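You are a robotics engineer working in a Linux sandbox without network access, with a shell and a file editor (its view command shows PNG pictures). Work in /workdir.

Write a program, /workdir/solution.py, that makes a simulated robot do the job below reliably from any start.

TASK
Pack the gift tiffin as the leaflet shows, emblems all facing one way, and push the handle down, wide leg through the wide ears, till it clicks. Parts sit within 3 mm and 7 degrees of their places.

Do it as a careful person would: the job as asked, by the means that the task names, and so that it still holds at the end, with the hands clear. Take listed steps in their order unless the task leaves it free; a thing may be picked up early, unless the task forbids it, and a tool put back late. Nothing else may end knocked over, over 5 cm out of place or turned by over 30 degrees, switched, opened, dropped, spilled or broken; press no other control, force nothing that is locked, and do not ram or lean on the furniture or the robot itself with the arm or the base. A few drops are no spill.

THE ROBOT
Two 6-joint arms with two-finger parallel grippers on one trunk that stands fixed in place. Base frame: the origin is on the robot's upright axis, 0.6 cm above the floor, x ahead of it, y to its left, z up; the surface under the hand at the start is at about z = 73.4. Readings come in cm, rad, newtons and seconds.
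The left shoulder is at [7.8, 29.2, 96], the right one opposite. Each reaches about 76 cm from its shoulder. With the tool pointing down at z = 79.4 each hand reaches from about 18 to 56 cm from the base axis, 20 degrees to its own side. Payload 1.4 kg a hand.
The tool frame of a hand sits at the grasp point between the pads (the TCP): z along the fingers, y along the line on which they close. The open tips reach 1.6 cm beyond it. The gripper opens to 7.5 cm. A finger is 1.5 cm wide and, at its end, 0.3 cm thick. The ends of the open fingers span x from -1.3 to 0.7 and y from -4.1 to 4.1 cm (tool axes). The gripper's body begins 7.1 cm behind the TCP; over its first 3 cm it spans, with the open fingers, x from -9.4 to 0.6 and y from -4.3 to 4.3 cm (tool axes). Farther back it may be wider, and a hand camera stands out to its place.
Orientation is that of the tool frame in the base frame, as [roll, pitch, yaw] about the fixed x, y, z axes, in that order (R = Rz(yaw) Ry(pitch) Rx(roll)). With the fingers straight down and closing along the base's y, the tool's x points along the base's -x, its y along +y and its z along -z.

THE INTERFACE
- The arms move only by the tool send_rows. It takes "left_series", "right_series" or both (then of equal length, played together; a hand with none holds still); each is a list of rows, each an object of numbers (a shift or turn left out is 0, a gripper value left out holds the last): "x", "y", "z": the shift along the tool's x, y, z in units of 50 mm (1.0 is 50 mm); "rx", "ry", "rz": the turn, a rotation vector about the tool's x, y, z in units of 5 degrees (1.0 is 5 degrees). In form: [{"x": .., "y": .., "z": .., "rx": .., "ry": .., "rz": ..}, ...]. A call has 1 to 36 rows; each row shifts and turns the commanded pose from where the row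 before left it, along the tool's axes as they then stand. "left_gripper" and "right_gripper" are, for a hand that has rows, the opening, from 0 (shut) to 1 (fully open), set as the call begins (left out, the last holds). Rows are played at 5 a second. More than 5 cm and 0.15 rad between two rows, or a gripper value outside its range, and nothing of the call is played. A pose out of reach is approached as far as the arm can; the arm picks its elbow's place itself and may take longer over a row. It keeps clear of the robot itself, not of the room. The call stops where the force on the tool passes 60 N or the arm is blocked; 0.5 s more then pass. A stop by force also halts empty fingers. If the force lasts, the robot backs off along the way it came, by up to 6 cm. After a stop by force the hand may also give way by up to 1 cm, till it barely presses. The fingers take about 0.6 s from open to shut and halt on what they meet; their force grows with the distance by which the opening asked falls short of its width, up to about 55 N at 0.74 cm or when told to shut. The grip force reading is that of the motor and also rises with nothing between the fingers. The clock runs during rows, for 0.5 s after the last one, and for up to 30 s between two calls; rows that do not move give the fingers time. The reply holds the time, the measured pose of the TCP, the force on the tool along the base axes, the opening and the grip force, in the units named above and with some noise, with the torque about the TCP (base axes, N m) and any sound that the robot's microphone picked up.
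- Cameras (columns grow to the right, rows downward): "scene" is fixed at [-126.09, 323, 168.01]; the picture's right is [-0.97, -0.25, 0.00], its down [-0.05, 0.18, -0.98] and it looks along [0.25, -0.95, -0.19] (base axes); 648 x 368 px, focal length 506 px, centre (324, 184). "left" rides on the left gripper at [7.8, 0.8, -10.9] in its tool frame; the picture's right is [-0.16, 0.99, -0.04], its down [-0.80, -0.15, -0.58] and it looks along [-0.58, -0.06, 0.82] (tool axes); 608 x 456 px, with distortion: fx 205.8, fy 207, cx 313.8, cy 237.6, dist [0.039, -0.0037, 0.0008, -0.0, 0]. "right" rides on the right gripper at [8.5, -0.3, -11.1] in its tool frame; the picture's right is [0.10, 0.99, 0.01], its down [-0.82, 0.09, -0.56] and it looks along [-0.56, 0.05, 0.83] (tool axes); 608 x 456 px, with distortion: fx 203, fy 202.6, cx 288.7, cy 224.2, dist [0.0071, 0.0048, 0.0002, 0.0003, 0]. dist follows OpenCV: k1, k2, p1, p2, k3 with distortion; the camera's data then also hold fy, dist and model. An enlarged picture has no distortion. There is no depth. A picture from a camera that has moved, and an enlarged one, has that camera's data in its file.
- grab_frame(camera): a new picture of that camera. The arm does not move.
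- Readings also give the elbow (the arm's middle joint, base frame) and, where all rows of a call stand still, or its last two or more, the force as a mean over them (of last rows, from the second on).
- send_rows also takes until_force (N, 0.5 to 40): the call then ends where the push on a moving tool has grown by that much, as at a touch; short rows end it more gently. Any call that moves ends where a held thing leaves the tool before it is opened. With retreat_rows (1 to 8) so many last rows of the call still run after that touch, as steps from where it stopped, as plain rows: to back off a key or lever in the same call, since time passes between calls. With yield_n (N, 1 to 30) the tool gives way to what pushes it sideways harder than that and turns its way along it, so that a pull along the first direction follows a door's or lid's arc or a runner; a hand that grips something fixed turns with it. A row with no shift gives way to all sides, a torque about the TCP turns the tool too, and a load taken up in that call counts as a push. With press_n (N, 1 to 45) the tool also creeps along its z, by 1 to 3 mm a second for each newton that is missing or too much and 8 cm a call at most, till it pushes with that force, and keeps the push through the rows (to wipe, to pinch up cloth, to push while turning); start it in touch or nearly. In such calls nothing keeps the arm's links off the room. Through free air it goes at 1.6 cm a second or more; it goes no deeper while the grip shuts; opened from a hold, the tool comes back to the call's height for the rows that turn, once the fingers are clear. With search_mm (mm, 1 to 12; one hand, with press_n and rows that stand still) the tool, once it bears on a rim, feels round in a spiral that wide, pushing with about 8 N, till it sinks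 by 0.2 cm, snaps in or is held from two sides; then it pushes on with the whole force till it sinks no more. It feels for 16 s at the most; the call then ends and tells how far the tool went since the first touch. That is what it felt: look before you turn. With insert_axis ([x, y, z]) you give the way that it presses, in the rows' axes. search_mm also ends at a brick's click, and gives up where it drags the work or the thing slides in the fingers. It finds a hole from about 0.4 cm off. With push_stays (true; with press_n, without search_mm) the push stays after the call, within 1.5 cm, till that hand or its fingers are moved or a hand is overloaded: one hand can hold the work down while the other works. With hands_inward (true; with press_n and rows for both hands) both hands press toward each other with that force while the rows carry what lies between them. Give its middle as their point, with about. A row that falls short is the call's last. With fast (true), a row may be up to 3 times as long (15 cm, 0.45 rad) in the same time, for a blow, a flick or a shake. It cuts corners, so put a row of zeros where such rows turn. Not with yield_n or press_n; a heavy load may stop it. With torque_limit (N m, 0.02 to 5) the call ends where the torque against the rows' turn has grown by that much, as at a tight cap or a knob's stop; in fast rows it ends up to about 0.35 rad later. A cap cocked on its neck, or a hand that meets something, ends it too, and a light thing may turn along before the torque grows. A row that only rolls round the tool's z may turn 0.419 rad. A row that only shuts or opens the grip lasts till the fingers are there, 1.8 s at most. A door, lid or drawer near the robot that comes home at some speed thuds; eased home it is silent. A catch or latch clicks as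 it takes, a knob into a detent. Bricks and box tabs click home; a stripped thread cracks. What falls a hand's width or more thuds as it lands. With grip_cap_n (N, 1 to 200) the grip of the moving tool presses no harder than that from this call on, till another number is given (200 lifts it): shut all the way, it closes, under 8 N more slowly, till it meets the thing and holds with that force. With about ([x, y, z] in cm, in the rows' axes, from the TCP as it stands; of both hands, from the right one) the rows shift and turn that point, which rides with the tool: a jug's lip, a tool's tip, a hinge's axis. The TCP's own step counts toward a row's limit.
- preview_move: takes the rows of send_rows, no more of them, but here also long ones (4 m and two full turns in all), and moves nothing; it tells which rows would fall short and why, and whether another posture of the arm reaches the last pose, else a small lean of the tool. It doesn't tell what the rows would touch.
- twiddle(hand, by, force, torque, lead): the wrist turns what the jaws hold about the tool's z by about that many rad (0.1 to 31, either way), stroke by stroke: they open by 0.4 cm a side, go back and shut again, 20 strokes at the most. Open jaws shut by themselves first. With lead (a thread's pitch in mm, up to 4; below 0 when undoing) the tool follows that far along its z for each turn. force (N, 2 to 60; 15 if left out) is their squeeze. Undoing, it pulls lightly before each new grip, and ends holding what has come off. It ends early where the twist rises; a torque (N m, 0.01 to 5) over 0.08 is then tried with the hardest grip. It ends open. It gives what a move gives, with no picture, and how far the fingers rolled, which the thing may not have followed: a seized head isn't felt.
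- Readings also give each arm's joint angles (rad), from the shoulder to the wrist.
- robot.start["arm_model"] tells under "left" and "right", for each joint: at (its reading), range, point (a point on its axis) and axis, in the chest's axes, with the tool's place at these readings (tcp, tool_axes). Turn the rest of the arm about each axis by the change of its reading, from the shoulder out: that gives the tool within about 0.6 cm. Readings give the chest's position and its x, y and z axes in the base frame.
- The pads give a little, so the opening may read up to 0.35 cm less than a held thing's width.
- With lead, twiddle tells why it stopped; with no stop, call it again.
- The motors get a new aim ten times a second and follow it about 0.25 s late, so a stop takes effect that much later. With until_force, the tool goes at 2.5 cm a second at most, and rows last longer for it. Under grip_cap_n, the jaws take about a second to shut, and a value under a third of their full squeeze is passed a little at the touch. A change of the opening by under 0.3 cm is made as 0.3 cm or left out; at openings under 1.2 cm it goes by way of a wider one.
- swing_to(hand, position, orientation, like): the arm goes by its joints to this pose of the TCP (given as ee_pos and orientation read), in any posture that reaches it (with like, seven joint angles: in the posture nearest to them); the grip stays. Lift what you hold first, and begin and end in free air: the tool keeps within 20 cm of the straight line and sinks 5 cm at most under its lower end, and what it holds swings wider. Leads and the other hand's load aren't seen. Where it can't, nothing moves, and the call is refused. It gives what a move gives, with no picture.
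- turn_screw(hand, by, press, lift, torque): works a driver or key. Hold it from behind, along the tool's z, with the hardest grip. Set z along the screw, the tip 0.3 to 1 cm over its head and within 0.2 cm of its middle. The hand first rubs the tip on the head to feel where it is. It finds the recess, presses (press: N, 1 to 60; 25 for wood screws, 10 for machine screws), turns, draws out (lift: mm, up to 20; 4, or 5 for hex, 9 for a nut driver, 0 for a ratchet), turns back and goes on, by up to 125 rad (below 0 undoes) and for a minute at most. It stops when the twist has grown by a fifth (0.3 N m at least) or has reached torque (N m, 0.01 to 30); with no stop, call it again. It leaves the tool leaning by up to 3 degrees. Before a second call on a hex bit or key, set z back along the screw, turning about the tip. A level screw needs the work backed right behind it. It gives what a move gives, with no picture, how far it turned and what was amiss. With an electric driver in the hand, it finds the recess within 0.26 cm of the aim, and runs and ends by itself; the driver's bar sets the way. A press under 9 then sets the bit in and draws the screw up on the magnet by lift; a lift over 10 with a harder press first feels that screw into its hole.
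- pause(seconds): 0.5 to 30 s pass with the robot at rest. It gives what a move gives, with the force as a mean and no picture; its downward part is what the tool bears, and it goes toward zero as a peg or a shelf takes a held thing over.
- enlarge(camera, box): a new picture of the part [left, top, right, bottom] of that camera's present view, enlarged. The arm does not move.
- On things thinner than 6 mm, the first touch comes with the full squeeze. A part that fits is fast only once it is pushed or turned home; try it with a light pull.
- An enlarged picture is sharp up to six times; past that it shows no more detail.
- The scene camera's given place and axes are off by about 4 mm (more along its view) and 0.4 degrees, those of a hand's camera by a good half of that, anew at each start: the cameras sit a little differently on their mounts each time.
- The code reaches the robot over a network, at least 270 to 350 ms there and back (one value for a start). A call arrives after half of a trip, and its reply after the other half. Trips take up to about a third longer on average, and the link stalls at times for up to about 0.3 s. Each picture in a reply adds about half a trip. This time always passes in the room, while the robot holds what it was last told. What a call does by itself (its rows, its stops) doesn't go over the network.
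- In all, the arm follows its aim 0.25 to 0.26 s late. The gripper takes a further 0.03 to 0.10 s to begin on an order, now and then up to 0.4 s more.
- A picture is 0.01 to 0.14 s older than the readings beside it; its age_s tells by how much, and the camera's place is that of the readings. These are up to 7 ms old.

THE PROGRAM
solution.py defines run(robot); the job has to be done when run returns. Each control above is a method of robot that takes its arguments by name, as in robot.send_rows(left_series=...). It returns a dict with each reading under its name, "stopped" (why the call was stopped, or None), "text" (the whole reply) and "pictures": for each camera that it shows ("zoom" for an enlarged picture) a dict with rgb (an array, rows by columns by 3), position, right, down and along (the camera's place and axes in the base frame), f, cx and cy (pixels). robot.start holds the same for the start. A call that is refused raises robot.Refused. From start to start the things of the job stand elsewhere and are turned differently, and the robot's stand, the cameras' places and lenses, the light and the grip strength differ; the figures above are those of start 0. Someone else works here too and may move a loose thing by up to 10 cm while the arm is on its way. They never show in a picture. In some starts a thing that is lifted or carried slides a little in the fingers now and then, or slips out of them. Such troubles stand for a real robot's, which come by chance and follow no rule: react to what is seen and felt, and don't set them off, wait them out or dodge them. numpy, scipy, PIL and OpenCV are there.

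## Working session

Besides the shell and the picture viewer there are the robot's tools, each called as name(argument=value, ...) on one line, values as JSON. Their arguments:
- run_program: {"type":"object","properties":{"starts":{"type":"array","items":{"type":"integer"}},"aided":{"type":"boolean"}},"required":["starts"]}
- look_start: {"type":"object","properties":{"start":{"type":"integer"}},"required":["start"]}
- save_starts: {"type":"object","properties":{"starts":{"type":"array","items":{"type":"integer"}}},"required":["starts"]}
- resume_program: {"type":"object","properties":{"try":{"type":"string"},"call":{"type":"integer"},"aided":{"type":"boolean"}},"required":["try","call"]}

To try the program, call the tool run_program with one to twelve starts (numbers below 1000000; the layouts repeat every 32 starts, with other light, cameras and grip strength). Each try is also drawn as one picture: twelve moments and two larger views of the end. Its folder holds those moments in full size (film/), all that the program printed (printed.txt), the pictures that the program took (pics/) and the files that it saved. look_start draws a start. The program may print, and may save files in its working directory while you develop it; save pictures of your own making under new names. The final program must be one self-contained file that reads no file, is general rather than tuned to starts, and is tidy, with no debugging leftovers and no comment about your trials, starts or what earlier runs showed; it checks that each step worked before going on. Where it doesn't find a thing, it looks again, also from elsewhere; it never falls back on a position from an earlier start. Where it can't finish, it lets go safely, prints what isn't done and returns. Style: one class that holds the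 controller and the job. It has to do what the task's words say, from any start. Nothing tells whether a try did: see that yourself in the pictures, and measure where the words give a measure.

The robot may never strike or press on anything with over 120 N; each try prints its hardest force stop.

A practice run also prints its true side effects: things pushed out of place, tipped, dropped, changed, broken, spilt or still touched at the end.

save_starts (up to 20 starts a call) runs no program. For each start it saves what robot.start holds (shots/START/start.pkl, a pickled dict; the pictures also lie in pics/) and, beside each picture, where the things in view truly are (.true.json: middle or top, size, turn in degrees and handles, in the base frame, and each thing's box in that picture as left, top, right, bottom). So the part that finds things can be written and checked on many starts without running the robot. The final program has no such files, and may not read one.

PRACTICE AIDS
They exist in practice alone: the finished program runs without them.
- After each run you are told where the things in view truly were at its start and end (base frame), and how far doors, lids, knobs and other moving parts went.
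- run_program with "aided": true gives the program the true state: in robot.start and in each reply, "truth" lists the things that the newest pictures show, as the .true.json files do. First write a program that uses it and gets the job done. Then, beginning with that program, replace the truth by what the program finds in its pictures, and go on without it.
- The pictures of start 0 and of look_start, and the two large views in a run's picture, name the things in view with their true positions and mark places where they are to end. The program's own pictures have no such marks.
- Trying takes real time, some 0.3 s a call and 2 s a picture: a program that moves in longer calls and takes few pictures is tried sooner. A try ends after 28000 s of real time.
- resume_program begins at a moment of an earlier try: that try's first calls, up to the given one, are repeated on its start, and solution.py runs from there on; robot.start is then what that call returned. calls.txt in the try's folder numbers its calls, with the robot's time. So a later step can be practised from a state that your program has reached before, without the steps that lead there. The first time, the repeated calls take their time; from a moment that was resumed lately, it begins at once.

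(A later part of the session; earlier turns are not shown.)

```bash
cd /workdir && sed -n 1,440p src/g_job.py
```

```text
# ---------------------------------------------------------------- The job

# What may be wrong at first: log of the parts' size, the table's height, and for each arm its
# joint zeros, the joints' sag for each cm of overhang, its base and its camera's seat.
ARM_DOUBT = [0.015, 0.02, 0.015, 0.05, 0.05, 0.05, 1e-6, 3e-4, 2e-4, 1e-4, 1e-4, 1e-4,
             1.0, 1.0, 1.0, 0.05, 0.05, 0.05, 0.005, 0.005, 0.005]
MODEL_DOUBT = np.array([0.03, 1.2] + 2 * ARM_DOUBT)
LEAST_WIDTH = {"tin": 0.12, "tub": 4.6, "lid": 1.4, "handle": 1.3}
CAMERA_WANDER = np.array([0.05, 0.05, 0.07, 0.002, 0.002, 0.002])


class TiffinPacker:
    """Drives both arms through the job. A step that goes wrong raises RuntimeError."""

    def __init__(self, robot):
        self.robot, self.reading = robot, robot.start
        self.model = np.zeros(len(MODEL_DOUBT))
        self.spots, self.sightings, self.misfit = [], [], 0.0
        self.things = [Record(name=name, shape=shape, tint=np.array(tint), tints=[], level=level, pose=None,
                              spot=None, lost=True, lead=0.0, packed=False,
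                              rest=STAND_FLOOR if shape is HANDLE else 0.0)
                       for name, shape, tint, level in STEPS]
        self.surveyed = False
        self.stand = None
        self.footing = []
        self.site = None
        self.clicked = False
        self.arms = []
        for index, name in enumerate(SHOULDERS):
            tool = self.read_tool(name)
            joints = solve_joints(name, tool)[0]
            lens = robot.start["pictures"][name]
            camera = inv(tool) @ camera_of(lens)
            self.arms.append(Record(
                name=name, wanted=joints, command=joints, lead=np.zeros(6), lens=make_view(lens),
                given_camera=camera, camera=camera, table_colour=None, opening=FULL_OPENING,
                load=None, hold=None, plan=None, parked=False, columns=2 + 21 * index + np.arange(21)))
        self.busy = self.arms[0]

    # ------------------------------------------------------------ Calibration

    @property
    def scale(self):
        return np.exp(self.model[0])

    @property
    def table(self):
        return 74.0 + self.model[1]

    def read_tool(self, name):
        rotation = Rotation.from_euler("xyz", self.reading[name + "_orientation"]).as_rotvec()
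        return from_vector([*self.reading[name + "_ee_pos"], *rotation])

    def true_frames(self, arm, joints):
        zeros, sag, base, _ = np.split(self.model[arm.columns], [6, 12, 15])
        joints = joints + zeros + sag * overhangs(arm.name, joints)
        return shift(*base) @ np.array(joint_frames(arm.name, joints))

    def joints_for(self, arm, tool):
        """The joint readings at which the tool truly has this pose, and their slack."""
        zeros, sag, base, _ = np.split(self.model[arm.columns], [6, 12, 15])
        tool = shift(*-base) @ tool
        offsets = zeros + sag * overhangs(arm.name, solve_joints(arm.name, tool, zeros)[0])
        return solve_joints(arm.name, tool, offsets)

    def tool(self, arm):
        return self.true_frames(arm, solve_joints(arm.name, self.read_tool(arm.name))[0])[-1]

    def aim(self, arm):
        return self.true_frames(arm, arm.wanted)[-1]

    def camera_seat(self, arm):
        return from_vector(self.model[arm.columns[15:]]) @ arm.camera

    def linearised(self, sighting):
        """Where a sighting puts its part, the slopes by the model, and the arm's and fit's noise."""
        frames = self.true_frames(sighting.arm, sighting.joints)
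        camera = frames[-1] @ self.camera_seat(sighting.arm)
        pose = camera @ stretched(sighting.pose, self.scale)
        swings = motion_slopes(frames, pose[:3, 3])
        joints = np.transpose([swings[k][:, 3 + axis] for k, (_, axis) in enumerate(LINKS)])
        sag = joints * overhangs(sighting.arm.name, sighting.joints)
        ray = np.r_[(pose - camera)[:3, 3], 0, 0, 0]
        wander = motion_slopes([camera], pose[:3, 3])[0] * CAMERA_WANDER
        axes = np.kron(np.eye(2), pose[:3, :3])
        noise = axes @ sighting.covariance @ axes.T + np.outer(ray, ray) * 0.003**2
        return pose, np.c_[ray, joints, sag, np.eye(6, 3), swings[-1]], wander @ wander.T, noise

    def adjust(self):
        """One least-squares step on the model and the spots where parts stood; gives the misfit."""
        count = len(self.model)
        terms = [(np.arange(count), np.eye(count), self.model, np.diag(MODEL_DOUBT**2))]
        for index, spot in enumerate(self.spots):
            spot.columns = count + 6 * index + np.arange(6)
            if spot.rest is not None:
                height = spot.rest * self.scale
                miss = [spot.pose[2, 3] - self.table - height, -spot.pose[1, 2], spot.pose[0, 2]]
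                slopes = np.c_[[-height, 0, 0], [-1, 0, 0], np.eye(3)]
                terms.append(([0, 1, *spot.columns[2:5]], slopes, miss, np.diag(spot.play)**2))
        for sighting in self.sightings:
            spot = self.spots[sighting.spot]
            pose, slopes, wander, noise = self.linearised(sighting)
            miss = difference(pose, spot.pose)
            spot.latest = displaced(spot.pose, wander @ np.linalg.solve(wander + noise, miss))
            terms.append(([0, *sighting.arm.columns, *spot.columns], np.c_[slopes, -np.eye(6)],
                          miss, wander + noise))
        step, misfit = least_squares(terms, count + 6 * len(self.spots))
        self.model = self.model + step[:count]
        for spot in self.spots:
            spot.pose = displaced(spot.pose, step[spot.columns])
        return misfit

    def record(self, view, thing, fit):
        """Adds a sighting at the part's last spot or else at a new one; False if neither fits."""
        loose = thing.shape.kind == "handle"
        fresh = Record(pose=view.camera @ stretched(fit.pose, self.scale), rest=thing.rest,
                       play=[0.15, 0.04, 0.04] if loose else [0.04, 0.003, 0.003])
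        covariance = inv(fit.information + np.eye(6)) + np.diag([0.0] * 3 + [0.004**2] * 3)
        for spot in [len(self.spots)] if thing.spot is None else [thing.spot, len(self.spots)]:
            before = copy.deepcopy((self.model, self.spots))
            if spot == len(self.spots):
                self.spots.append(fresh)
            self.sightings.append(Record(arm=view.arm, joints=view.joints, spot=spot, pose=fit.pose,
                                         covariance=covariance))
            misfit = [self.adjust() for _ in range(3)][-1]
            if misfit < self.misfit + 40:
                self.misfit, thing.spot, thing.lost = misfit, spot, False
                thing.tints += fit.tints
                for other in self.things:
                    if other.spot is not None:
                        other.pose = self.spots[other.spot].latest
                if thing.rest in (0, STAND_FLOOR):
                    self.footing.append(spot)
                if thing.rest == STAND_FLOOR:
                    self.stand = spot
                view.camera = self.true_frames(view.arm, view.joints)[-1] @ self.camera_seat(view.arm)
                return True
            self.model, self.spots = before
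            self.sightings.pop()
        return False

    # ------------------------------------------------------------ Seeing

    def solids_of(self, thing, pose):
        return [apply(pose, corners * self.scale) for corners in thing.shape.solids]

    def picture(self, arm, solids=None, margin=1.0):
        """A new view from a hand: all that it sees, or enlarged round the given solids."""
        size = np.array(arm.lens.clear.shape[::-1])
        low, high = 0 * size, size
        if solids is not None:
            points = apply(inv(self.tool(arm) @ self.camera_seat(arm)), np.vstack(solids))
            low = project(arm.lens, points - [margin, margin, 0]).min(axis=0).clip(0, size - 80)
            high = project(arm.lens, points + [margin, margin, 0]).max(axis=0).clip(low + 80, size)
        reply = self.robot.enlarge(camera=arm.name, box=[int(edge) for edge in (*low, *high)])
        view = make_view(reply["pictures"]["zoom"])
        tool = camera_of(reply["pictures"]["zoom"]) @ inv(arm.given_camera)
        view.arm, view.joints = arm, solve_joints(arm.name, tool)[0]
        view.camera = self.true_frames(arm, view.joints)[-1] @ self.camera_seat(arm)
        return view

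    def seat_camera(self, arm):
        """Finds the camera's true place on its hand by the fingertips, and the table's colour."""
        view = self.picture(arm, [apply(self.tool(arm), tip) for tip in FINGERTIPS.solids])
        fit = fit_shape(view, FINGERTIPS, [inv(arm.given_camera)], 1.0, 0.001, -1.1)
        error = (arm.given_camera @ fit.pose)[:3, 3]
        if fit.support > 0.6 and norm(error) < 1.3:
            arm.camera = shift(*-error) @ arm.given_camera
        lens = self.uncovered(Record(**vars(arm.lens), arm=arm))
        pixels = project(lens, apply(inv(view.camera), block(range(35, 58), range(-15, 30), [self.table])))
        arm.table_colour = np.median(pixels_at(lens.rgb, pixels[pixels_at(lens.clear, pixels) > 0]), axis=0)

    def uncovered(self, view, thing=None, pose=None):
        """The view without what the fingers cover, and what covers a part at the given pose."""
        to_camera = inv(self.camera_seat(view.arm))
        opening = self.reading[view.arm.name + "_gripper_width"]
        covered = area_of(view, [apply(to_camera, piece) for piece in gripper_solids(opening)], 0.2)
        for other in self.things if thing else []:
            if other is thing or other.lost or other.packed and other.shape is TUB:
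                continue
            mine, theirs = inv(view.camera) @ pose, inv(view.camera) @ other.pose
            inside = (inv(theirs) @ mine)[:3, 3] / self.scale
            if other.packed and norm(inside[:2]) < 2.5 and thing.shape is not HANDLE:
                if thing.shape is TUB and 0 < inside[2] < other.shape.height - TUB.height:
                    mouth = lathe([(4.42, other.shape.height)]) * self.scale
                    covered |= 1 - area_of(view, [apply(theirs, mouth)], -0.1)
            elif other is view.arm.load or (norm(apply(theirs, other.shape.middle))
                                            < norm(apply(mine, thing.shape.middle))):
                covered |= area_of(view, self.solids_of(other, theirs), 0.15)
        return Record(**{**vars(view), "clear": view.clear & (1 - covered)})

    def may_be(self, thing, tints):
        """Whether tints are those of a part; before the parts are told apart, of any of its shape."""
        alike = [other for other in self.things if other.shape is thing.shape]
        if not tints:
            return False
        if not self.surveyed:
            return max(likeness(tints[0], other.tint) for other in alike) > 0.15
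        nearest = min(alike, key=lambda other: norm(other.tint - tints[0]))
        return (nearest.tint == thing.tint).all() and likeness(tints[0], thing.tint) > 0.15

    def match(self, view, thing, guesses, reach, lean, rough=False):
        """Fits a part near the guessed poses; None unless its outline and its paint are there."""
        view = self.uncovered(view, thing, guesses[0])
        above = STAND_TOP - thing.rest + 0.2 if thing.rest == STAND_FLOOR else -1.0
        if thing.shape.kind == "tin" and thing.rest != 0 and thing is not view.arm.load:
            above = 0.8
        poses = stretched(inv(view.camera) @ guesses, 1 / self.scale)
        if apply(poses[0], thing.shape.middle)[0, 2] < 6:
            return None
        fit = fit_shape(view, thing.shape, poses, reach, lean, above, rough)
        if fit.shown < 0.35 or fit.support < (0.5 if rough else 0.7 if thing.lost else 0.6):
            return None
        paint = paint_of(view, thing.shape, fit.pose)
        fit.tints = [] if paint is None else [tint_of(paint, view.arm.table_colour)]
        if thing.lost and (fit.shown < 0.6 or not self.may_be(thing, fit.tints)):
            return None
        if thing.shape.turns is not None and not rough:
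            agrees = fit.pose[:3, 0] @ poses[0][:3, 0]
            earlier = 0.0 if thing.lost or abs(agrees) < 0.9 else np.sign(agrees) * min(thing.lead, 40)
            thing.lead = abs(fit.lead + earlier)
            return fit if fit.lead + earlier >= 0 else fit.reverse
        return fit

    def measure(self, view, thing, guess=None, reach=1.5):
        """Measures a standing part in a view; False if it is not there."""
        unsure = sum(sighting.arm is view.arm for sighting in self.sightings) < 3
        lean = 0.06 if unsure or thing.rest in (None, STAND_FLOOR) else 0.015
        guess = thing.pose if guess is None else guess
        fit = self.match(view, thing, [guess], 4.5 if unsure and not thing.lost else reach, lean)
        return fit is not None and self.record(view, thing, fit)

    def measure_load(self, view, reach):
        """Measures how the load sits in the fingers; it may have swung about the line between them."""
        arm = view.arm
        tool = view.camera @ inv(self.camera_seat(arm))
        for swings in ([0], [0, 7, -7, 14, -14, 22, -22, 30, -30, 40, -40]):
            holds = shift(z=1) @ turn(Y, np.radians(swings)) @ shift(z=-1) @ arm.hold
            fit = self.match(view, arm.load, tool @ holds, max(reach, 1.5), 0.08)
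            if fit and fit.support > 0.8:
                break
        if fit is None:
            raise RuntimeError(f"the {arm.load.name} is not seen in the fingers")
        arm.hold = self.camera_seat(arm) @ stretched(fit.pose, self.scale)
        arm.load.pose = tool @ arm.hold

    def look(self, arm, *things, reach=1.5):
        """Measures the load and the given parts in one picture; a missing part counts as lost."""
        shown = [*things, arm.load] if arm.load else things
        view = self.picture(arm, [solid for thing in shown for solid in self.solids_of(thing, thing.pose)], reach)
        if arm.load:
            self.measure_load(view, reach)
        for thing in things:
            if not self.measure(view, thing, reach=reach):
                thing.lost = True
                raise RuntimeError(f"the {thing.name} is not where it was")

    def candidates(self, view, thing):
        """Places on the table at which a view shows the part's round edge, or the handle's wood."""
        radius, height = thing.shape.ring
        xs, ys = np.mgrid[8:84:0.2, -58:92:0.2]
        seen = apply(inv(view.camera), np.dstack([xs, ys, 0 * xs + self.table + (thing.rest + height) * self.scale]))
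        pixels = np.float32(project(view, seen))
        clear = pixels_at(self.uncovered(view).clear, pixels) * (norm(seen, axis=2) < 68)
        if radius:
            image = cv2.remap(view.image, pixels, None, cv2.INTER_LINEAR)
            scores = ring_scores(image, clear, radius * self.scale / 0.2)
        else:
            wood = likeness(tint_of(cv2.blur(view.rgb, (3, 3)), view.arm.table_colour), thing.tint)
            wood = pixels_at(wood, pixels) * clear
            scores = cv2.GaussianBlur(wood, (0, 0), 4) - cv2.GaussianBlur(wood, (0, 0), 12)
            scores = 3 * cv2.GaussianBlur(scores.clip(0)**2, (0, 0), 9)**0.5
        for other in self.things:
            if not other.lost and other.rest == thing.rest:
                scores[np.hypot(xs - other.pose[0, 3], ys - other.pose[1, 3]) < 5] = 0
        for _ in range(6):
            best = np.unravel_index(scores.argmax(), scores.shape)
            if scores[best] > 0.3:
                yield shift(xs[best], ys[best], self.table + thing.rest * self.scale)
            scores[np.hypot(xs - xs[best], ys - ys[best]) < 4] = 0

    def spot_in(self, view, thing):
        """Tries the likely places of a lost part in a wide view, then enlarged; True if found."""
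        view.camera = self.true_frames(view.arm, view.joints)[-1] @ self.camera_seat(view.arm)
        yaws = np.arange(0, 180, 15 if thing.shape is HANDLE else 180) * DEG
        fits = [self.match(view, thing, place @ turn(Z, yaws), 3.0, 0.04, rough=True)
                for place in self.candidates(view, thing)]
        for fit in sorted(filter(None, fits), key=lambda fit: -fit.support)[:3]:
            guess = view.camera @ stretched(fit.pose, self.scale)
            taken = any(norm((other.pose - guess)[:2, 3]) < 4.5 for other in self.things
                        if not other.lost and other.rest == thing.rest)
            if not taken and self.measure(self.picture(view.arm, self.solids_of(thing, guess), 1.5), thing, guess):
                return True
        return False

    def search(self, arm):
        """Looks for all lost parts from where the hand is; tubs first, as they fix the table's height."""
        view, missed = self.picture(arm), []
        for thing in sorted(self.things, key=lambda thing: thing.shape is not TUB):
            ready = thing.shape is TUB or any(sighting.arm is arm for sighting in self.sightings)
            vain = not self.surveyed and any(shape is thing.shape for shape in missed)
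            if thing.lost and ready and not vain and not self.spot_in(view, thing):
                missed.append(thing.shape)

    def tell_apart(self):
        """Gives the parts of each shape the names that suit their paints best, and notes the paints."""
        for shape in (TUB, FLAT_TIN):
            alike = [thing for thing in self.things if thing.shape is shape]
            order = min(itertools.permutations(map(copy.copy, alike)), key=lambda order: norm(
                [np.median(seen.tints, axis=0) - thing.tint for seen, thing in zip(order, alike)]))
            for seen, thing in zip(order, alike):
                thing.pose, thing.spot, thing.lead, thing.tints = seen.pose, seen.spot, seen.lead, seen.tints
        self.things[1].tints = self.things[2].tints = self.things[1].tints + self.things[2].tints
        for thing in self.things:
            thing.tint = np.median(thing.tints, axis=0)
        self.surveyed = True

    def review(self, arm, count):
        """Measures again a few known parts in plain view, far apart, to calibrate the arm."""
        lens = self.uncovered(Record(**vars(arm.lens), arm=arm))
        to_camera = inv(self.tool(arm) @ self.camera_seat(arm))
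        plain = [thing for thing in self.things if not thing.lost and thing.shape is not HANDLE
                 and pixels_at(lens.clear, project(lens, self.solids_of(thing, to_camera @ thing.pose)[0])).all()
                 and norm((to_camera @ thing.pose)[:3, 3]) < 60]
        plain.sort(key=lambda thing: (to_camera @ thing.pose)[0, 3])
        chosen = [plain[k] for k in set(np.linspace(0, len(plain) - 1, count).astype(int)) if plain]
        for thing in sorted(chosen, key=lambda thing: thing.shape is TUB):
            self.measure(self.picture(arm, self.solids_of(thing, thing.pose), 4), thing, reach=2.5)

    def survey(self):
        """Finds every lost part, from one lookout after another; the first round calibrates too."""
        for index, (hand, *angles) in enumerate(LOOKOUTS):
            arm, calibrating = self.arms[hand == "right"], not self.surveyed and index < 6
            if calibrating or any(thing.lost for thing in self.things):
                self.travel(arm, self.perch(arm, *np.radians(angles)), opening=None if arm.load else FULL_OPENING)
            if calibrating:
                self.review(arm, 3)
            if any(thing.lost for thing in self.things):
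                self.search(arm)
        missing = [thing.name for thing in self.things if thing.lost]
        if missing:
            raise RuntimeError("not found: " + ", ".join(missing))
        if not self.surveyed:
            self.tell_apart()

    # ------------------------------------------------------------ Moving

    def send(self, arm, joints, rest=2, opening=None, **options):
        """Plays joint angles as rows, then stands still for a few rows."""
        joints = np.vstack([arm.command, *joints])
        rows = rows_along(joint_frames(arm.name, joints)[-1]) if len(joints) > 1 else []
        rows += [{"x": 0.0}] * rest
        arm.command, arm.parked = joints[-1], False
        if opening is not None:
            arm.opening = opening
            options[arm.name + "_gripper"] = float(np.clip(opening / FULL_OPENING, 0, 1))
        for first in range(0, len(rows), 36):
            self.reading = self.robot.send_rows(**{arm.name + "_series": rows[first:first + 36]}, **options)
            if arm.load:
                arm.load.pose = self.tool(arm) @ arm.hold
            self.clicked |= bool(re.search("heard:.*(snap|click)", self.reading["text"]))
            if self.reading["stopped"] or "out of reach" in self.reading["text"]:
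                arm.wanted = arm.command = solve_joints(arm.name, self.read_tool(arm.name))[0]
                arm.lead = np.zeros(6)
                raise RuntimeError(f"the {arm.name} hand stopped: {self.reading['stopped'] or 'out of reach'}")

    def follow(self, arm, poses, **options):
        joints, slack = self.joints_for(arm, poses)
        if slack.min() < -0.03:
            raise RuntimeError(f"a pose is out of the {arm.name} hand's reach")
        arm.wanted = joints[-1]
        self.send(arm, (joints + arm.lead).clip(JOINT_LOW + 0.005, JOINT_HIGH - 0.005), **options)

    def miss(self, arm, goal):
        """How far the load, or else the fingertips, are from where the goal would put them."""
        point = arm.hold if arm.load else shift(z=TIP)
        return difference(goal @ point, self.tool(arm) @ point)

    def step(self, arm, goal, gain=(0.6, 0.6, 0.6, 0, 0, 0), **options):
        """A short straight move that also makes up a share of what the last one missed by."""
        point = arm.hold if arm.load else shift(z=TIP)
        beyond = displaced(goal @ point, self.miss(arm, self.aim(arm)) * gain) @ inv(point)
        lead = arm.lead + self.joints_for(arm, beyond)[0] - self.joints_for(arm, goal)[0]
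        arm.lead = lead / max(1, (abs(lead) / [0.04, 0.06, 0.06, 0.12, 0.1, 0.1]).max())
        self.follow(arm, straight(arm.name, self.aim(arm), goal, pace=0.35), **options)

    def settle(self, arm, goal, within, tries=6, twist=0.03):
        """Steps to a goal until the soft joints have brought the hand there, within cm and twist."""
        for attempt in range(tries):
            miss = self.miss(arm, goal)
            crooked = norm(miss[3:]) > twist and attempt < tries - 3
            if attempt and norm(miss[:3] * [1, 1, 0.5]) < within and not crooked:
                return
            self.step(arm, goal, [0.75] * 3 + [0.9 * crooked] * 3, rest=3)

    def lower(self, arm, goal, heights):
        for height in heights:
            self.step(arm, shift(z=height) @ goal)

    def room(self, without=(), posts=(), floor=0.0):
        """What a hand has to keep clear of, apart from the given parts."""
        posts = [*posts, *[(*base[:2], 6.5, 102.0) for base in SHOULDERS.values()]]
        for thing in self.things:
            if thing.pose is not None and not any(thing is other for other in without):
                posts += self.posts_of(thing.shape, thing.pose)
        if self.stand is not None:
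            blocks = apply(levelled(self.spots[self.stand].pose), block([-5, 0, 5], [0], [0]))
            posts += [(x, y, 4.8, self.table + STAND_TOP * self.scale) for x, y, _ in blocks]
        near = [[6, -60], [6, 60], [30, -50], [30, 45]]
        fence = ConvexHull(near + [self.spots[spot].pose[:2, 3] for spot in self.footing]).equations
        return Record(posts=posts, fence=fence, table=self.table, floor=self.table + floor)

    def posts_of(self, shape, pose):
        tops = [(apply(pose, np.array([x, 0, top]) * self.scale)[0], radius) for x, radius, top in shape.posts]
        return [(x, y, radius * self.scale, z) for (x, y, z), radius in tops]

    def route(self, arm, goal):
        """The shortest clear way to a goal by two corners, one near either end."""
        room = self.room([arm.load], floor=3.5)
        balls = hand_balls(FULL_OPENING if arm.load is None else self.width(arm), arm.camera)
        if arm.load:
            points = apply(arm.hold, arm.load.shape.points[::11] * self.scale)
            balls = np.r_[balls, np.c_[points, np.zeros(len(points))]]
        ends = np.array([self.aim(arm), goal])
        gaps, slack = clearance(room, balls, ends), min(self.joints_for(arm, ends)[1].min(), 0.05)

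        def is_clear(start, end, margin):
            poses = straight(arm.name, start, end)
            away = norm(poses[:, None, :3, 3] - ends[:, :3, 3], axis=2)
            wanted = (gaps - 0.3 + 0.15 * away).min(axis=1).clip(None, margin)
            return (self.joints_for(arm, poses)[1].min() > slack - 0.01
                    and (clearance(room, balls, poses) > wanted).all())

        def corners(end, sidesteps, margin):
            steps = np.transpose(grid([8, 0, -5, -12, -24], sidesteps, [0, 2, 4, 8, 13, 19, 25]))
            steps = apply(turn(Z, bearing(SHOULDERS[arm.name], end[:3, 3])), steps)
            return [corner for corner in shift(*steps.T) @ end if is_clear(end, corner, margin)]

        def length(way):
            sides = norm(np.diff(np.array(way)[:, :3, 3], axis=0), axis=1)
```

```bash
cd /workdir && sed -n 440,860p src/g_job.py
```

```text
            sides = norm(np.diff(np.array(way)[:, :3, 3], axis=0), axis=1)
            return sides.sum() + 2 * (sides > 0.1).sum()

        for sidesteps, margin in (([0], 2.0), ([0, 7, -7, 16, -16], 2.0), ([0, 4, -4, 11, -11], 1.0)):
            ways = itertools.product(ends[:1], *[corners(end, sidesteps, margin) for end in ends], [goal])
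            for way in sorted(ways, key=length)[:1500]:
                if is_clear(*way[1:3], margin):
                    return np.concatenate([straight(arm.name, *pair) for pair in zip(way, way[1:])])
        raise RuntimeError(f"the {arm.name} hand finds no clear way")

    def perch(self, arm, heading, tilt, roll=0.0):
        """A pose high over the table and near the shoulder."""
        pose = turn(Z, heading) @ shift(28 + 12 * tilt, 0, 3 + 6 * tilt) @ pointing(0, tilt)
        joints = solve_joints(arm.name, shift(*SHOULDERS[arm.name]) @ pose)[0]
        return self.true_frames(arm, joints + [0, 0, 0, 0, 0, roll])[-1]

    def park(self, arm):
        if not arm.parked:
            self.follow(arm, self.route(arm, self.perch(arm, PARKING[arm.name], 8 * DEG)), rest=0)
            arm.parked = True

    def travel(self, arm, goal, **options):
        self.park(self.arms[arm is self.arms[0]])
        self.follow(arm, self.route(arm, goal), rest=3, **options)

    def width(self, arm):
        return self.reading[arm.name + "_gripper_width"]

    # ------------------------------------------------------------ Planning

    def effort(self, arm, tools, room, opening, rises=(0, CARRY)):
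        """How awkward each tool pose is, there and lifted; infinite if blocked or out of reach."""
        poses = shift(z=np.reshape(rises, (-1,) + (1,) * (tools.ndim - 2))) @ tools
        joints, slack = self.joints_for(arm, poses)
        slack = slack.min(axis=0)
        gap = np.zeros(slack.shape)
        balls = hand_balls(opening, arm.camera)
        gap[slack > 0.04] = clearance(room, balls, poses[:, slack > 0.04]).min(axis=0)
        cost = 0.1 / slack.clip(0.01) + 1.5 / gap.clip(0.1, 3) + 0.25 * (joints[0, ..., 4:]**2).sum(axis=-1)
        return np.where(gap > 0.5, cost, np.inf)

    def grips(self, thing, final):
        """Grasps, their costs and the opening for a part; fewer if it is to go into a tin."""
        depth, opening, tilts = {"tin": (2.0, 3.4, [-10, 0, 10, 20, 32, 44, 54]),
                                 "tub": (1.5, FULL_OPENING, [0, 10, 20, 30, 38, 45, 51, 57]),
                                 "lid": (1.05, 4.2, [0, 10, 20, 30, 38, 45, 51]),
                                 "handle": (1.0, 4.5, [40, 50, 60, 70])}[thing.shape.kind]
        if final and thing.shape is TUB:
            depth, tilts = (0.65, [14]) if thing is self.things[1] else (1.15, [12, 20, 28])
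        return *grasps_of(thing.shape, self.scale, depth, tilts), opening

    def efforts(self, thing, pose, room, final, rises=(0, CARRY)):
        """The effort of holding a part at a pose, as [arm, way to hold it, turn about it]."""
        grasps, costs, opening = self.grips(thing, final)
        return np.array([self.effort(arm, pose @ grasps, room, opening, rises) + costs[:, None] / 2
                         for arm in self.arms])

    def plan(self, thing, goal, rooms, final, start=None):
        """The best arm and grasp to take a part to a goal, with the rooms at either end."""
        start = thing.pose if start is None else start
        rises = (0, 7, 13.5) if thing.shape is HANDLE else (0, 10 if thing is self.things[1] and final else CARRY)
        costs = (self.efforts(thing, start, rooms[0], final)
                 + self.efforts(thing, goal, rooms[1], final, rises).min(axis=2, keepdims=True))
        side, *way = np.unravel_index(costs.argmin(), costs.shape)
        grasps, _, opening = self.grips(thing, final)
        return Record(cost=costs.min(), arm=self.arms[side], grasp=grasps[tuple(way)], opening=opening, goal=goal, final=final)

    def free_places(self, thing, middle, count):
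        """Places on the table among the parts, with room round them and near a wanted middle."""
        points = np.transpose(grid(np.arange(26, 60, 1.0), np.arange(-35, 65, 1.0)))
        edge = ConvexHull([self.spots[spot].pose[:2, 3] for spot in self.footing]).equations
        points = points[(points @ edge[:, :2].T + edge[:, 2]).max(axis=1) < 0]
        posts = np.array(self.room([thing]).posts)
        gaps = (norm(points[:, None] - posts[:, :2], axis=2) - posts[:, 2]).min(axis=1)
        gaps -= abs(thing.shape.points[:, 0]).max() * self.scale
        costs = np.where(gaps > 1, norm(points - middle, axis=1) + 25 / gaps.clip(1, 6), np.inf)
        for _ in range(count):
            if np.isfinite(costs.min()):
                best = points[costs.argmin()]
                costs[norm(points - best, axis=1) < 3.5] = np.inf
                yield shift(*best, self.table)

    def plan_stopover(self, thing, goal, rooms):
        """A move to a free place from which the part can be taken anew, to go on to its goal."""
        if thing.shape is HANDLE:
            raise RuntimeError("no hand can bring the handle to the tiffin")
        options = []
        yaws = np.arange(0, 360, 360 if thing.shape.turns is None else 45) * DEG
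        middle = np.array([38, np.clip(thing.pose[1, 3], -15, 25)])
        for place in self.free_places(thing, middle, 20):
            for pose in place @ turn(Z, yaws):
                option = self.plan(thing, pose, (rooms[0], rooms[0]), False)
                if np.isfinite(option.cost):
                    option.cost += self.plan(thing, goal, rooms, True, pose).cost
                options += [option] if np.isfinite(option.cost) else []
            if len(options) >= 8:
                break
        if not options:
            raise RuntimeError(f"no hand can bring the {thing.name} to its place")
        return min(options, key=lambda option: option.cost)

    def plan_press(self, handle, room):
        """The best arm and tool pose to push on the handle's grip, with the wrist nearly above it."""
        top = apply(handle, [0, 0, HANDLE.height * self.scale])[0]
        tilts = np.radians([10, 13, 16, 20, 24, 28])
        tools = np.array([shift(*top) @ pointing(bearing(SHOULDERS[arm.name], top), tilts) @ shift(z=-TIP)
                          for arm in self.arms])
        costs = np.array([self.effort(arm, poses, room, 1.0, (-1, 2)) for arm, poses in zip(self.arms, tools)])
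        costs += ((tilts - tilts[0]) / (4 * DEG))**2
        side, way = np.unravel_index(costs.argmin(), costs.shape)
        return Record(cost=costs.min(), arm=self.arms[side], tool=tools[side, way])

    def site_cost(self, site):
        """How awkward the whole job is with the deep tin standing at a site."""
        total, base, posts = 0.0, site, self.posts_of(DEEP_TIN, site)
        for index, thing in enumerate(self.things[1:], 2):
            seat = base @ shift(z=thing.level * self.scale)
            rooms = self.room(self.things[:index], posts), self.room(self.things[:index])
            cost = self.plan(thing, seat, rooms, True).cost
            if thing.shape is HANDLE:
                cost += self.plan_press(seat, rooms[1]).cost
            elif cost > 12:
                cost = min(cost, 8 + self.efforts(thing, thing.pose, rooms[0], False).min()
                           + self.efforts(thing, seat, rooms[1], True).min())
            total += min(cost, 500)
            posts = posts + self.posts_of(thing.shape, seat)
            base = seat if thing.shape.kind == "tin" else base
        return total

    def choose_site(self):
        """Where and how turned the deep tin is best set, for both arms and for the handle."""
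        deep, handle = self.things[0], self.things[-1]
        options = [(self.site_cost(levelled(deep.pose)), levelled(deep.pose))]
        empty, full = self.room(self.things), self.room([deep])
        rise = shift(z=sum(thing.level for thing in self.things if thing.shape.turns is not None) * self.scale)
        for place in self.free_places(deep, np.array([34, 0]), 12):
            yaws = [bearing(base, place[:3, 3]) + angle * DEG for base in SHOULDERS.values()
                    for angle in (90, -90, 60, -60, 120, -120)]
            for site in place @ turn(Z, yaws):
                if np.isfinite(self.plan(handle, rise @ site, (empty, empty), True).cost):
                    move = min(self.plan(deep, site, (full, full), True).cost, 15)
                    options.append((self.site_cost(site) + move, site))
        return min(options, key=lambda option: option[0])[1]

    # ------------------------------------------------------------ Handling

    def pick(self, thing, plan):
        arm, planned = plan.arm, thing.pose
        self.busy, arm.plan = arm, plan

        def hover(distance):
            grasp = (thing.pose if thing.rest in (None, STAND_FLOOR) else levelled(thing.pose)) @ plan.grasp
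            return grasp @ shift(z=-distance) if thing.shape is HANDLE else shift(z=distance) @ grasp

        self.travel(arm, hover(CARRY), opening=plan.opening)
        self.look(arm, thing, reach=2.5)
        self.step(arm, hover(3.2), 0.8)
        self.look(arm, thing)
        change = difference(thing.pose, planned)
        if norm(change[:3]) > 2 or norm(change[3:]) > 12 * DEG:
            raise RuntimeError(f"the {thing.name} stands otherwise than planned for")
        self.settle(arm, hover(2.4), 0.15, tries=4)
        self.step(arm, hover(1.0))
        self.settle(arm, hover(0), 0.1, tries=3)
        self.send(arm, [], rest=5, opening=0.0, grip_cap_n=20 if thing.shape is TUB else 200)
        thing.spot = None
        if self.width(arm) < LEAST_WIDTH[thing.shape.kind]:
            self.send(arm, [], opening=plan.opening)
            raise RuntimeError(f"the fingers missed the {thing.name}")
        arm.load, arm.hold, thing.rest = thing, inv(self.tool(arm)) @ thing.pose, None
        self.lower(arm, self.aim(arm), (1.5, 3.5, CARRY) if thing.shape is HANDLE else (2, CARRY))
        self.look(arm)

    def tool_for(self, arm, seat, room):
        """The tool pose that sets the load on a seat; a round load is turned as suits the arm."""
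        yaws = np.arange(0, 360, 10 if arm.load.shape.turns is None else 360) * DEG
        tools = seat @ turn(Z, yaws) @ inv(arm.hold)
        costs = self.effort(arm, tools, room, self.width(arm) + 1, (0, HOVER))
        return yaws[costs.argmin()]

    def let_go(self, arm):
        thing = arm.load
        wider = {"tin": 1.2, "lid": 1.2, "handle": 1.0}.get(thing.shape.kind)
        opening = self.width(arm) + wider if wider else self.tub_opening(thing)
        arm.load = None
        self.send(arm, [], rest=3, opening=opening)

    def tub_opening(self, thing):
        return 5.49 * self.scale + (0.3 if thing is self.things[1] else 0.6)

    def put_down(self, arm, place):
        """Sets the load on the table."""
        thing = arm.load
        place = place @ turn(Z, self.tool_for(arm, place, self.room([thing])))
        self.travel(arm, shift(z=CARRY) @ place @ inv(arm.hold))
        self.look(arm)
        goal = shift(z=self.table - place[2, 3]) @ place @ inv(arm.hold)
        self.settle(arm, shift(z=1.5) @ goal, 0.3, tries=5)
        self.lower(arm, goal, (0.4, -0.1))
        self.let_go(arm)
        thing.pose, thing.rest = goal @ arm.hold, 0.0
        self.step(arm, shift(z=CARRY) @ goal, 0, opening=max(arm.opening, 7 * (thing.shape is TUB)))
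        self.look(arm, thing)

    def stack(self, arm, base):
        """Sets the load in or on the top tin, as low as the fingers can go."""
        thing = arm.load

        def goal():
            return levelled(base.pose) @ shift(z=thing.level * self.scale) @ turn(Z, yaw) @ inv(arm.hold)

        seat = levelled(base.pose) @ shift(z=thing.level * self.scale)
        yaw = self.tool_for(arm, seat, self.room([other for other in self.things if other.packed] + [thing]))
        mouth = (base.shape.height - thing.level) * self.scale
        self.travel(arm, shift(z=mouth + 4) @ goal())
        self.look(arm, base)
        self.settle(arm, shift(z=mouth + 2) @ goal(), 0.2, twist=0.012)
        self.look(arm, base, reach=0.8)
        last = -0.05
        if thing.shape is TUB:
            last = max(last, finger_stop(inv(base.pose) @ goal(), self.tub_opening(thing), base.shape, self.scale))
            self.lower(arm, goal(), np.arange(mouth + 0.5, last + 0.6, -1.5))
            self.settle(arm, shift(z=max(last, 0.2)) @ goal(), 0.05, tries=9, twist=1)
            if last < 0.1:
                self.lower(arm, goal(), [last + 0.05])
        else:
            self.settle(arm, shift(z=mouth + 0.4) @ goal(), 0.08, tries=7, twist=0.012)
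            self.lower(arm, goal(), (0.35, last))
        self.let_go(arm)
        thing.pose, base.spot = goal() @ arm.hold, None
        for height in (1.5, CARRY + 0.5):
            self.step(arm, shift(z=last + height) @ goal(), 0)

    def viewpoint(self, arm, point, slant):
        """A tool pose from which the camera sees a point past the fingers, that far from straight down."""
        heading, tilt, distance = grid(np.arange(-90, 91, 30) * DEG, np.arange(-15, 45, 5) * DEG, [20, 23, 26])
        sight = arm.camera[:3, 3] + np.outer(distance, [-np.sin(17 * DEG), 0, np.cos(17 * DEG)])
        tools = shift(*point) @ pointing(bearing(SHOULDERS[arm.name], point) + heading, tilt) @ shift(*-sight.T)
        costs = self.effort(arm, tools, self.room(), FULL_OPENING, (0, -1)) + ((tilt + 17 * DEG - slant) / (8 * DEG))**2
        if not np.isfinite(costs.min()):
            raise RuntimeError(f"the {arm.name} hand finds no place to look from")
        return tools[costs.argmin()]

    def seat_of(self, thing, base):
        return levelled(base.pose) @ shift(z=thing.level * self.scale)

    def is_seated(self, thing, base):
        """Whether a part sits centred, fully down and, if it has ears, in line with the tin under it."""
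        miss = difference(thing.pose, self.seat_of(thing, base))
        if thing.shape is TUB:
            return norm(miss[:2]) < 0.2
        twist = np.cos(yaw_of(thing.pose) - yaw_of(base.pose)) if thing.shape.turns is not None else 1
        if thing.shape is HANDLE:
            return norm(miss[:2]) < 1 and miss[2] < 0.7 and twist > 0.98
        return norm(miss[:2]) < 0.3 and miss[2] + 4 * lean_of(thing.pose) < 0.35 and twist > np.cos(2.5 * DEG)

    def nudge(self, arm, tub, base):
        """Pushes a tub to the middle of its tin with the side of the shut fingers."""
        middle = apply(self.seat_of(tub, base), [0, 0, TUB.height * self.scale])[0]
        off = norm((tub.pose - base.pose)[:2, 3])
        lean, depth = (26 if tub is self.things[1] else 10) * DEG, 0.7
        out = TUB.ring[0] * self.scale + 0.27 + (depth - 0.15) * np.tan(lean + 10 * DEG)
        frame = shift(*middle) @ turn(Z, bearing(middle, tub.pose[:3, 3])) @ shift(out, 0, -depth)
        ways = turn(Y, -lean) @ pointing(np.radians([90, -90]), 16 * DEG) @ shift(z=-TIP)
        room = self.room([other for other in self.things if other.packed] + [tub])
        costs = np.array([self.effort(hand, frame @ ways, room, 0.0) for hand in self.arms])
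        if not np.isfinite(costs.min()):
            raise RuntimeError(f"no hand can push the {tub.name} to the middle")
        side, way = np.unravel_index(costs.argmin(), costs.shape)
        arm, goal, start = self.arms[side], frame @ ways[way], frame @ shift(off + 0.2) @ ways[way]
        rise = (frame @ turn(Y, -lean))[:3, 2]
        self.travel(arm, shift(*7 * rise) @ start, opening=0.0)
        for distance in (3.5, 1.3):
            self.settle(arm, shift(*distance * rise) @ start, 0.12, tries=4)
        self.step(arm, start)
        self.settle(arm, goal, 0.06, twist=1)
        base.spot = tub.spot = None
        self.step(arm, shift(*7 * rise) @ goal, 0)
        return arm

    def centre(self, arm, tub, base):
        """Looks at a tub from above, and pushes it until it is in the middle of its tin."""
        for _ in range(4):
            top = apply(base.pose, [0, 0, base.shape.height * self.scale])[0]
            self.travel(arm, self.viewpoint(arm, top, 10 * DEG), opening=FULL_OPENING)
            self.look(arm, base, tub)
            if self.is_seated(tub, base):
                return
            arm = self.nudge(arm, tub, base)
        raise RuntimeError(f"the {tub.name} is off the middle of its tin")

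    def bring(self, thing, goal, base=None):
        """Moves a part to its goal, or to a stopover from which it can be taken better."""
        packed = [other for other in self.things if other.packed]
        rooms = self.room([thing] + packed * self.is_on(thing, base)), self.room([thing] + packed)
        plan = self.plan(thing, goal, rooms, True)
        if not np.isfinite(plan.cost):
            plan = self.plan_stopover(thing, goal, rooms)
        self.pick(thing, plan)
        self.deliver(plan.arm, base)

    def deliver(self, arm, base):
        if not arm.plan.final or base is None:
            self.put_down(arm, arm.plan.goal)
        elif arm.load.shape is HANDLE:
            self.thread(arm, base)
        else:
            self.stack(arm, base)

    def is_on(self, thing, base):
        return bool(base and norm((thing.pose - base.pose)[:2, 3]) < 4)

    # ------------------------------------------------------------ The handle

    def thread(self, arm, base):
        """Feeds the handle's legs down through the ears, into the deep tin's sockets."""
        handle = arm.load

        def goal():
            return self.seat_of(handle, base) @ inv(arm.hold)

        mouth = (FLAT_TIN.height - 0.525 - handle.level) * self.scale
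        self.travel(arm, shift(z=mouth + 3.2) @ goal())
        self.look(arm, base)
        self.settle(arm, shift(z=mouth + 1.3) @ goal(), 0.15, twist=0.01)
        self.look(arm, base, reach=0.6)
        self.settle(arm, shift(z=mouth + 0.4) @ goal(), 0.08, tries=7, twist=0.012)
        for height in [mouth - 0.3, *np.linspace(mouth - 1, 0, 10), -0.2]:
            self.step(arm, shift(z=height) @ goal(), (0.4, 0.4, 0.6, 0, 0, 0))
        self.let_go(arm)
        self.step(arm, self.aim(arm) @ shift(z=-5), 0)
        self.look(arm, handle)

    def press(self, handle):
        """Pushes the handle straight down, a few newtons more at a time, until it clicks."""
        plan = self.plan_press(handle.pose, self.room([handle]))
        arm = plan.arm
        self.travel(arm, shift(z=2) @ plan.tool, opening=4.0)
        self.look(arm, handle)
        top = apply(handle.pose, [0, 0, HANDLE.height * self.scale])[0]
        tool = shift(*top - apply(plan.tool, [0, 0, TIP])[0]) @ plan.tool
        self.send(arm, [], rest=4, opening=0.5)
        self.settle(arm, shift(z=0.4) @ tool, 0.08)
        lead = arm.lead
        for depth in np.arange(0.3, 4.6, 0.3):
            force = self.reading[arm.name + "_ft_force"][2]
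            if self.clicked or force > 45:
                break
            arm.lead = lead + WRIST_YIELD * overhangs(arm.name, arm.wanted) * max(force - 4, 0)
            self.follow(arm, straight(arm.name, self.aim(arm), shift(z=-depth) @ tool))
        arm.lead = lead
        self.step(arm, shift(z=2) @ tool, 0)
        if not self.clicked:
            raise RuntimeError("the handle did not click")

    # ------------------------------------------------------------ The whole job

    def advance(self):
        """Does the next thing that there is to do."""
        self.survey()
        thing = next(thing for thing in self.things if not thing.packed)
        base = next((tin for tin in self.things[::-1] if tin.packed and tin.shape.kind == "tin"), None)
        if self.busy.load:
            self.deliver(self.busy, base)
        elif base is None:
            if self.site is None:
                self.site = self.choose_site()
            thing.packed = norm(difference(thing.pose, self.site) * [1, 1, 0, 0, 0, 8]) < 1.5
            if not thing.packed:
                self.bring(thing, self.site)
        elif self.is_on(thing, base) and thing.shape is TUB:
            self.centre(self.busy, thing, base)
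            thing.packed = True
        elif not self.is_seated(thing, base):
            self.bring(thing, self.seat_of(thing, base), base)
        else:
            if thing.shape is HANDLE:
                self.press(thing)
            elif thing.shape is LID:
                base.shape = closed_shape((inv(base.pose) @ thing.pose)[:2, 3] / self.scale, thing.level)
            thing.packed, thing.rest = True, base.rest + thing.level

    def recover(self):
        """After trouble: notes whether the load is gone, backs off and looks for what is lost."""
        arm = self.busy
        if arm.load:
            self.send(arm, [], rest=4)
            if self.width(arm) < LEAST_WIDTH[arm.load.shape.kind]:
                arm.load.lost, arm.load = True, None
        for thing in self.things:
            if thing.lost and thing.rest is None:
                thing.rest = STAND_FLOOR if thing.shape is HANDLE else 0.0
        if any(thing.lost for thing in self.things):
            self.search(arm)

    def pack(self):
        for arm in self.arms:
            if arm.table_colour is None:
                self.seat_camera(arm)
        troubled = False
        for _ in range(45):
            try:
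                if troubled:
                    troubled = False
                    self.recover()
                if all(thing.packed for thing in self.things):
                    break
                self.advance()
            except (RuntimeError, self.robot.Refused) as trouble:
                print("Trouble:", trouble)
                troubled = True
        for arm in self.arms:
            self.park(arm)
        left = [thing.name for thing in self.things if not thing.packed]
        print("Not done: " + ", ".join(left) if left else "The tiffin is packed.")


def run(robot):
    TiffinPacker(robot).pack()
```

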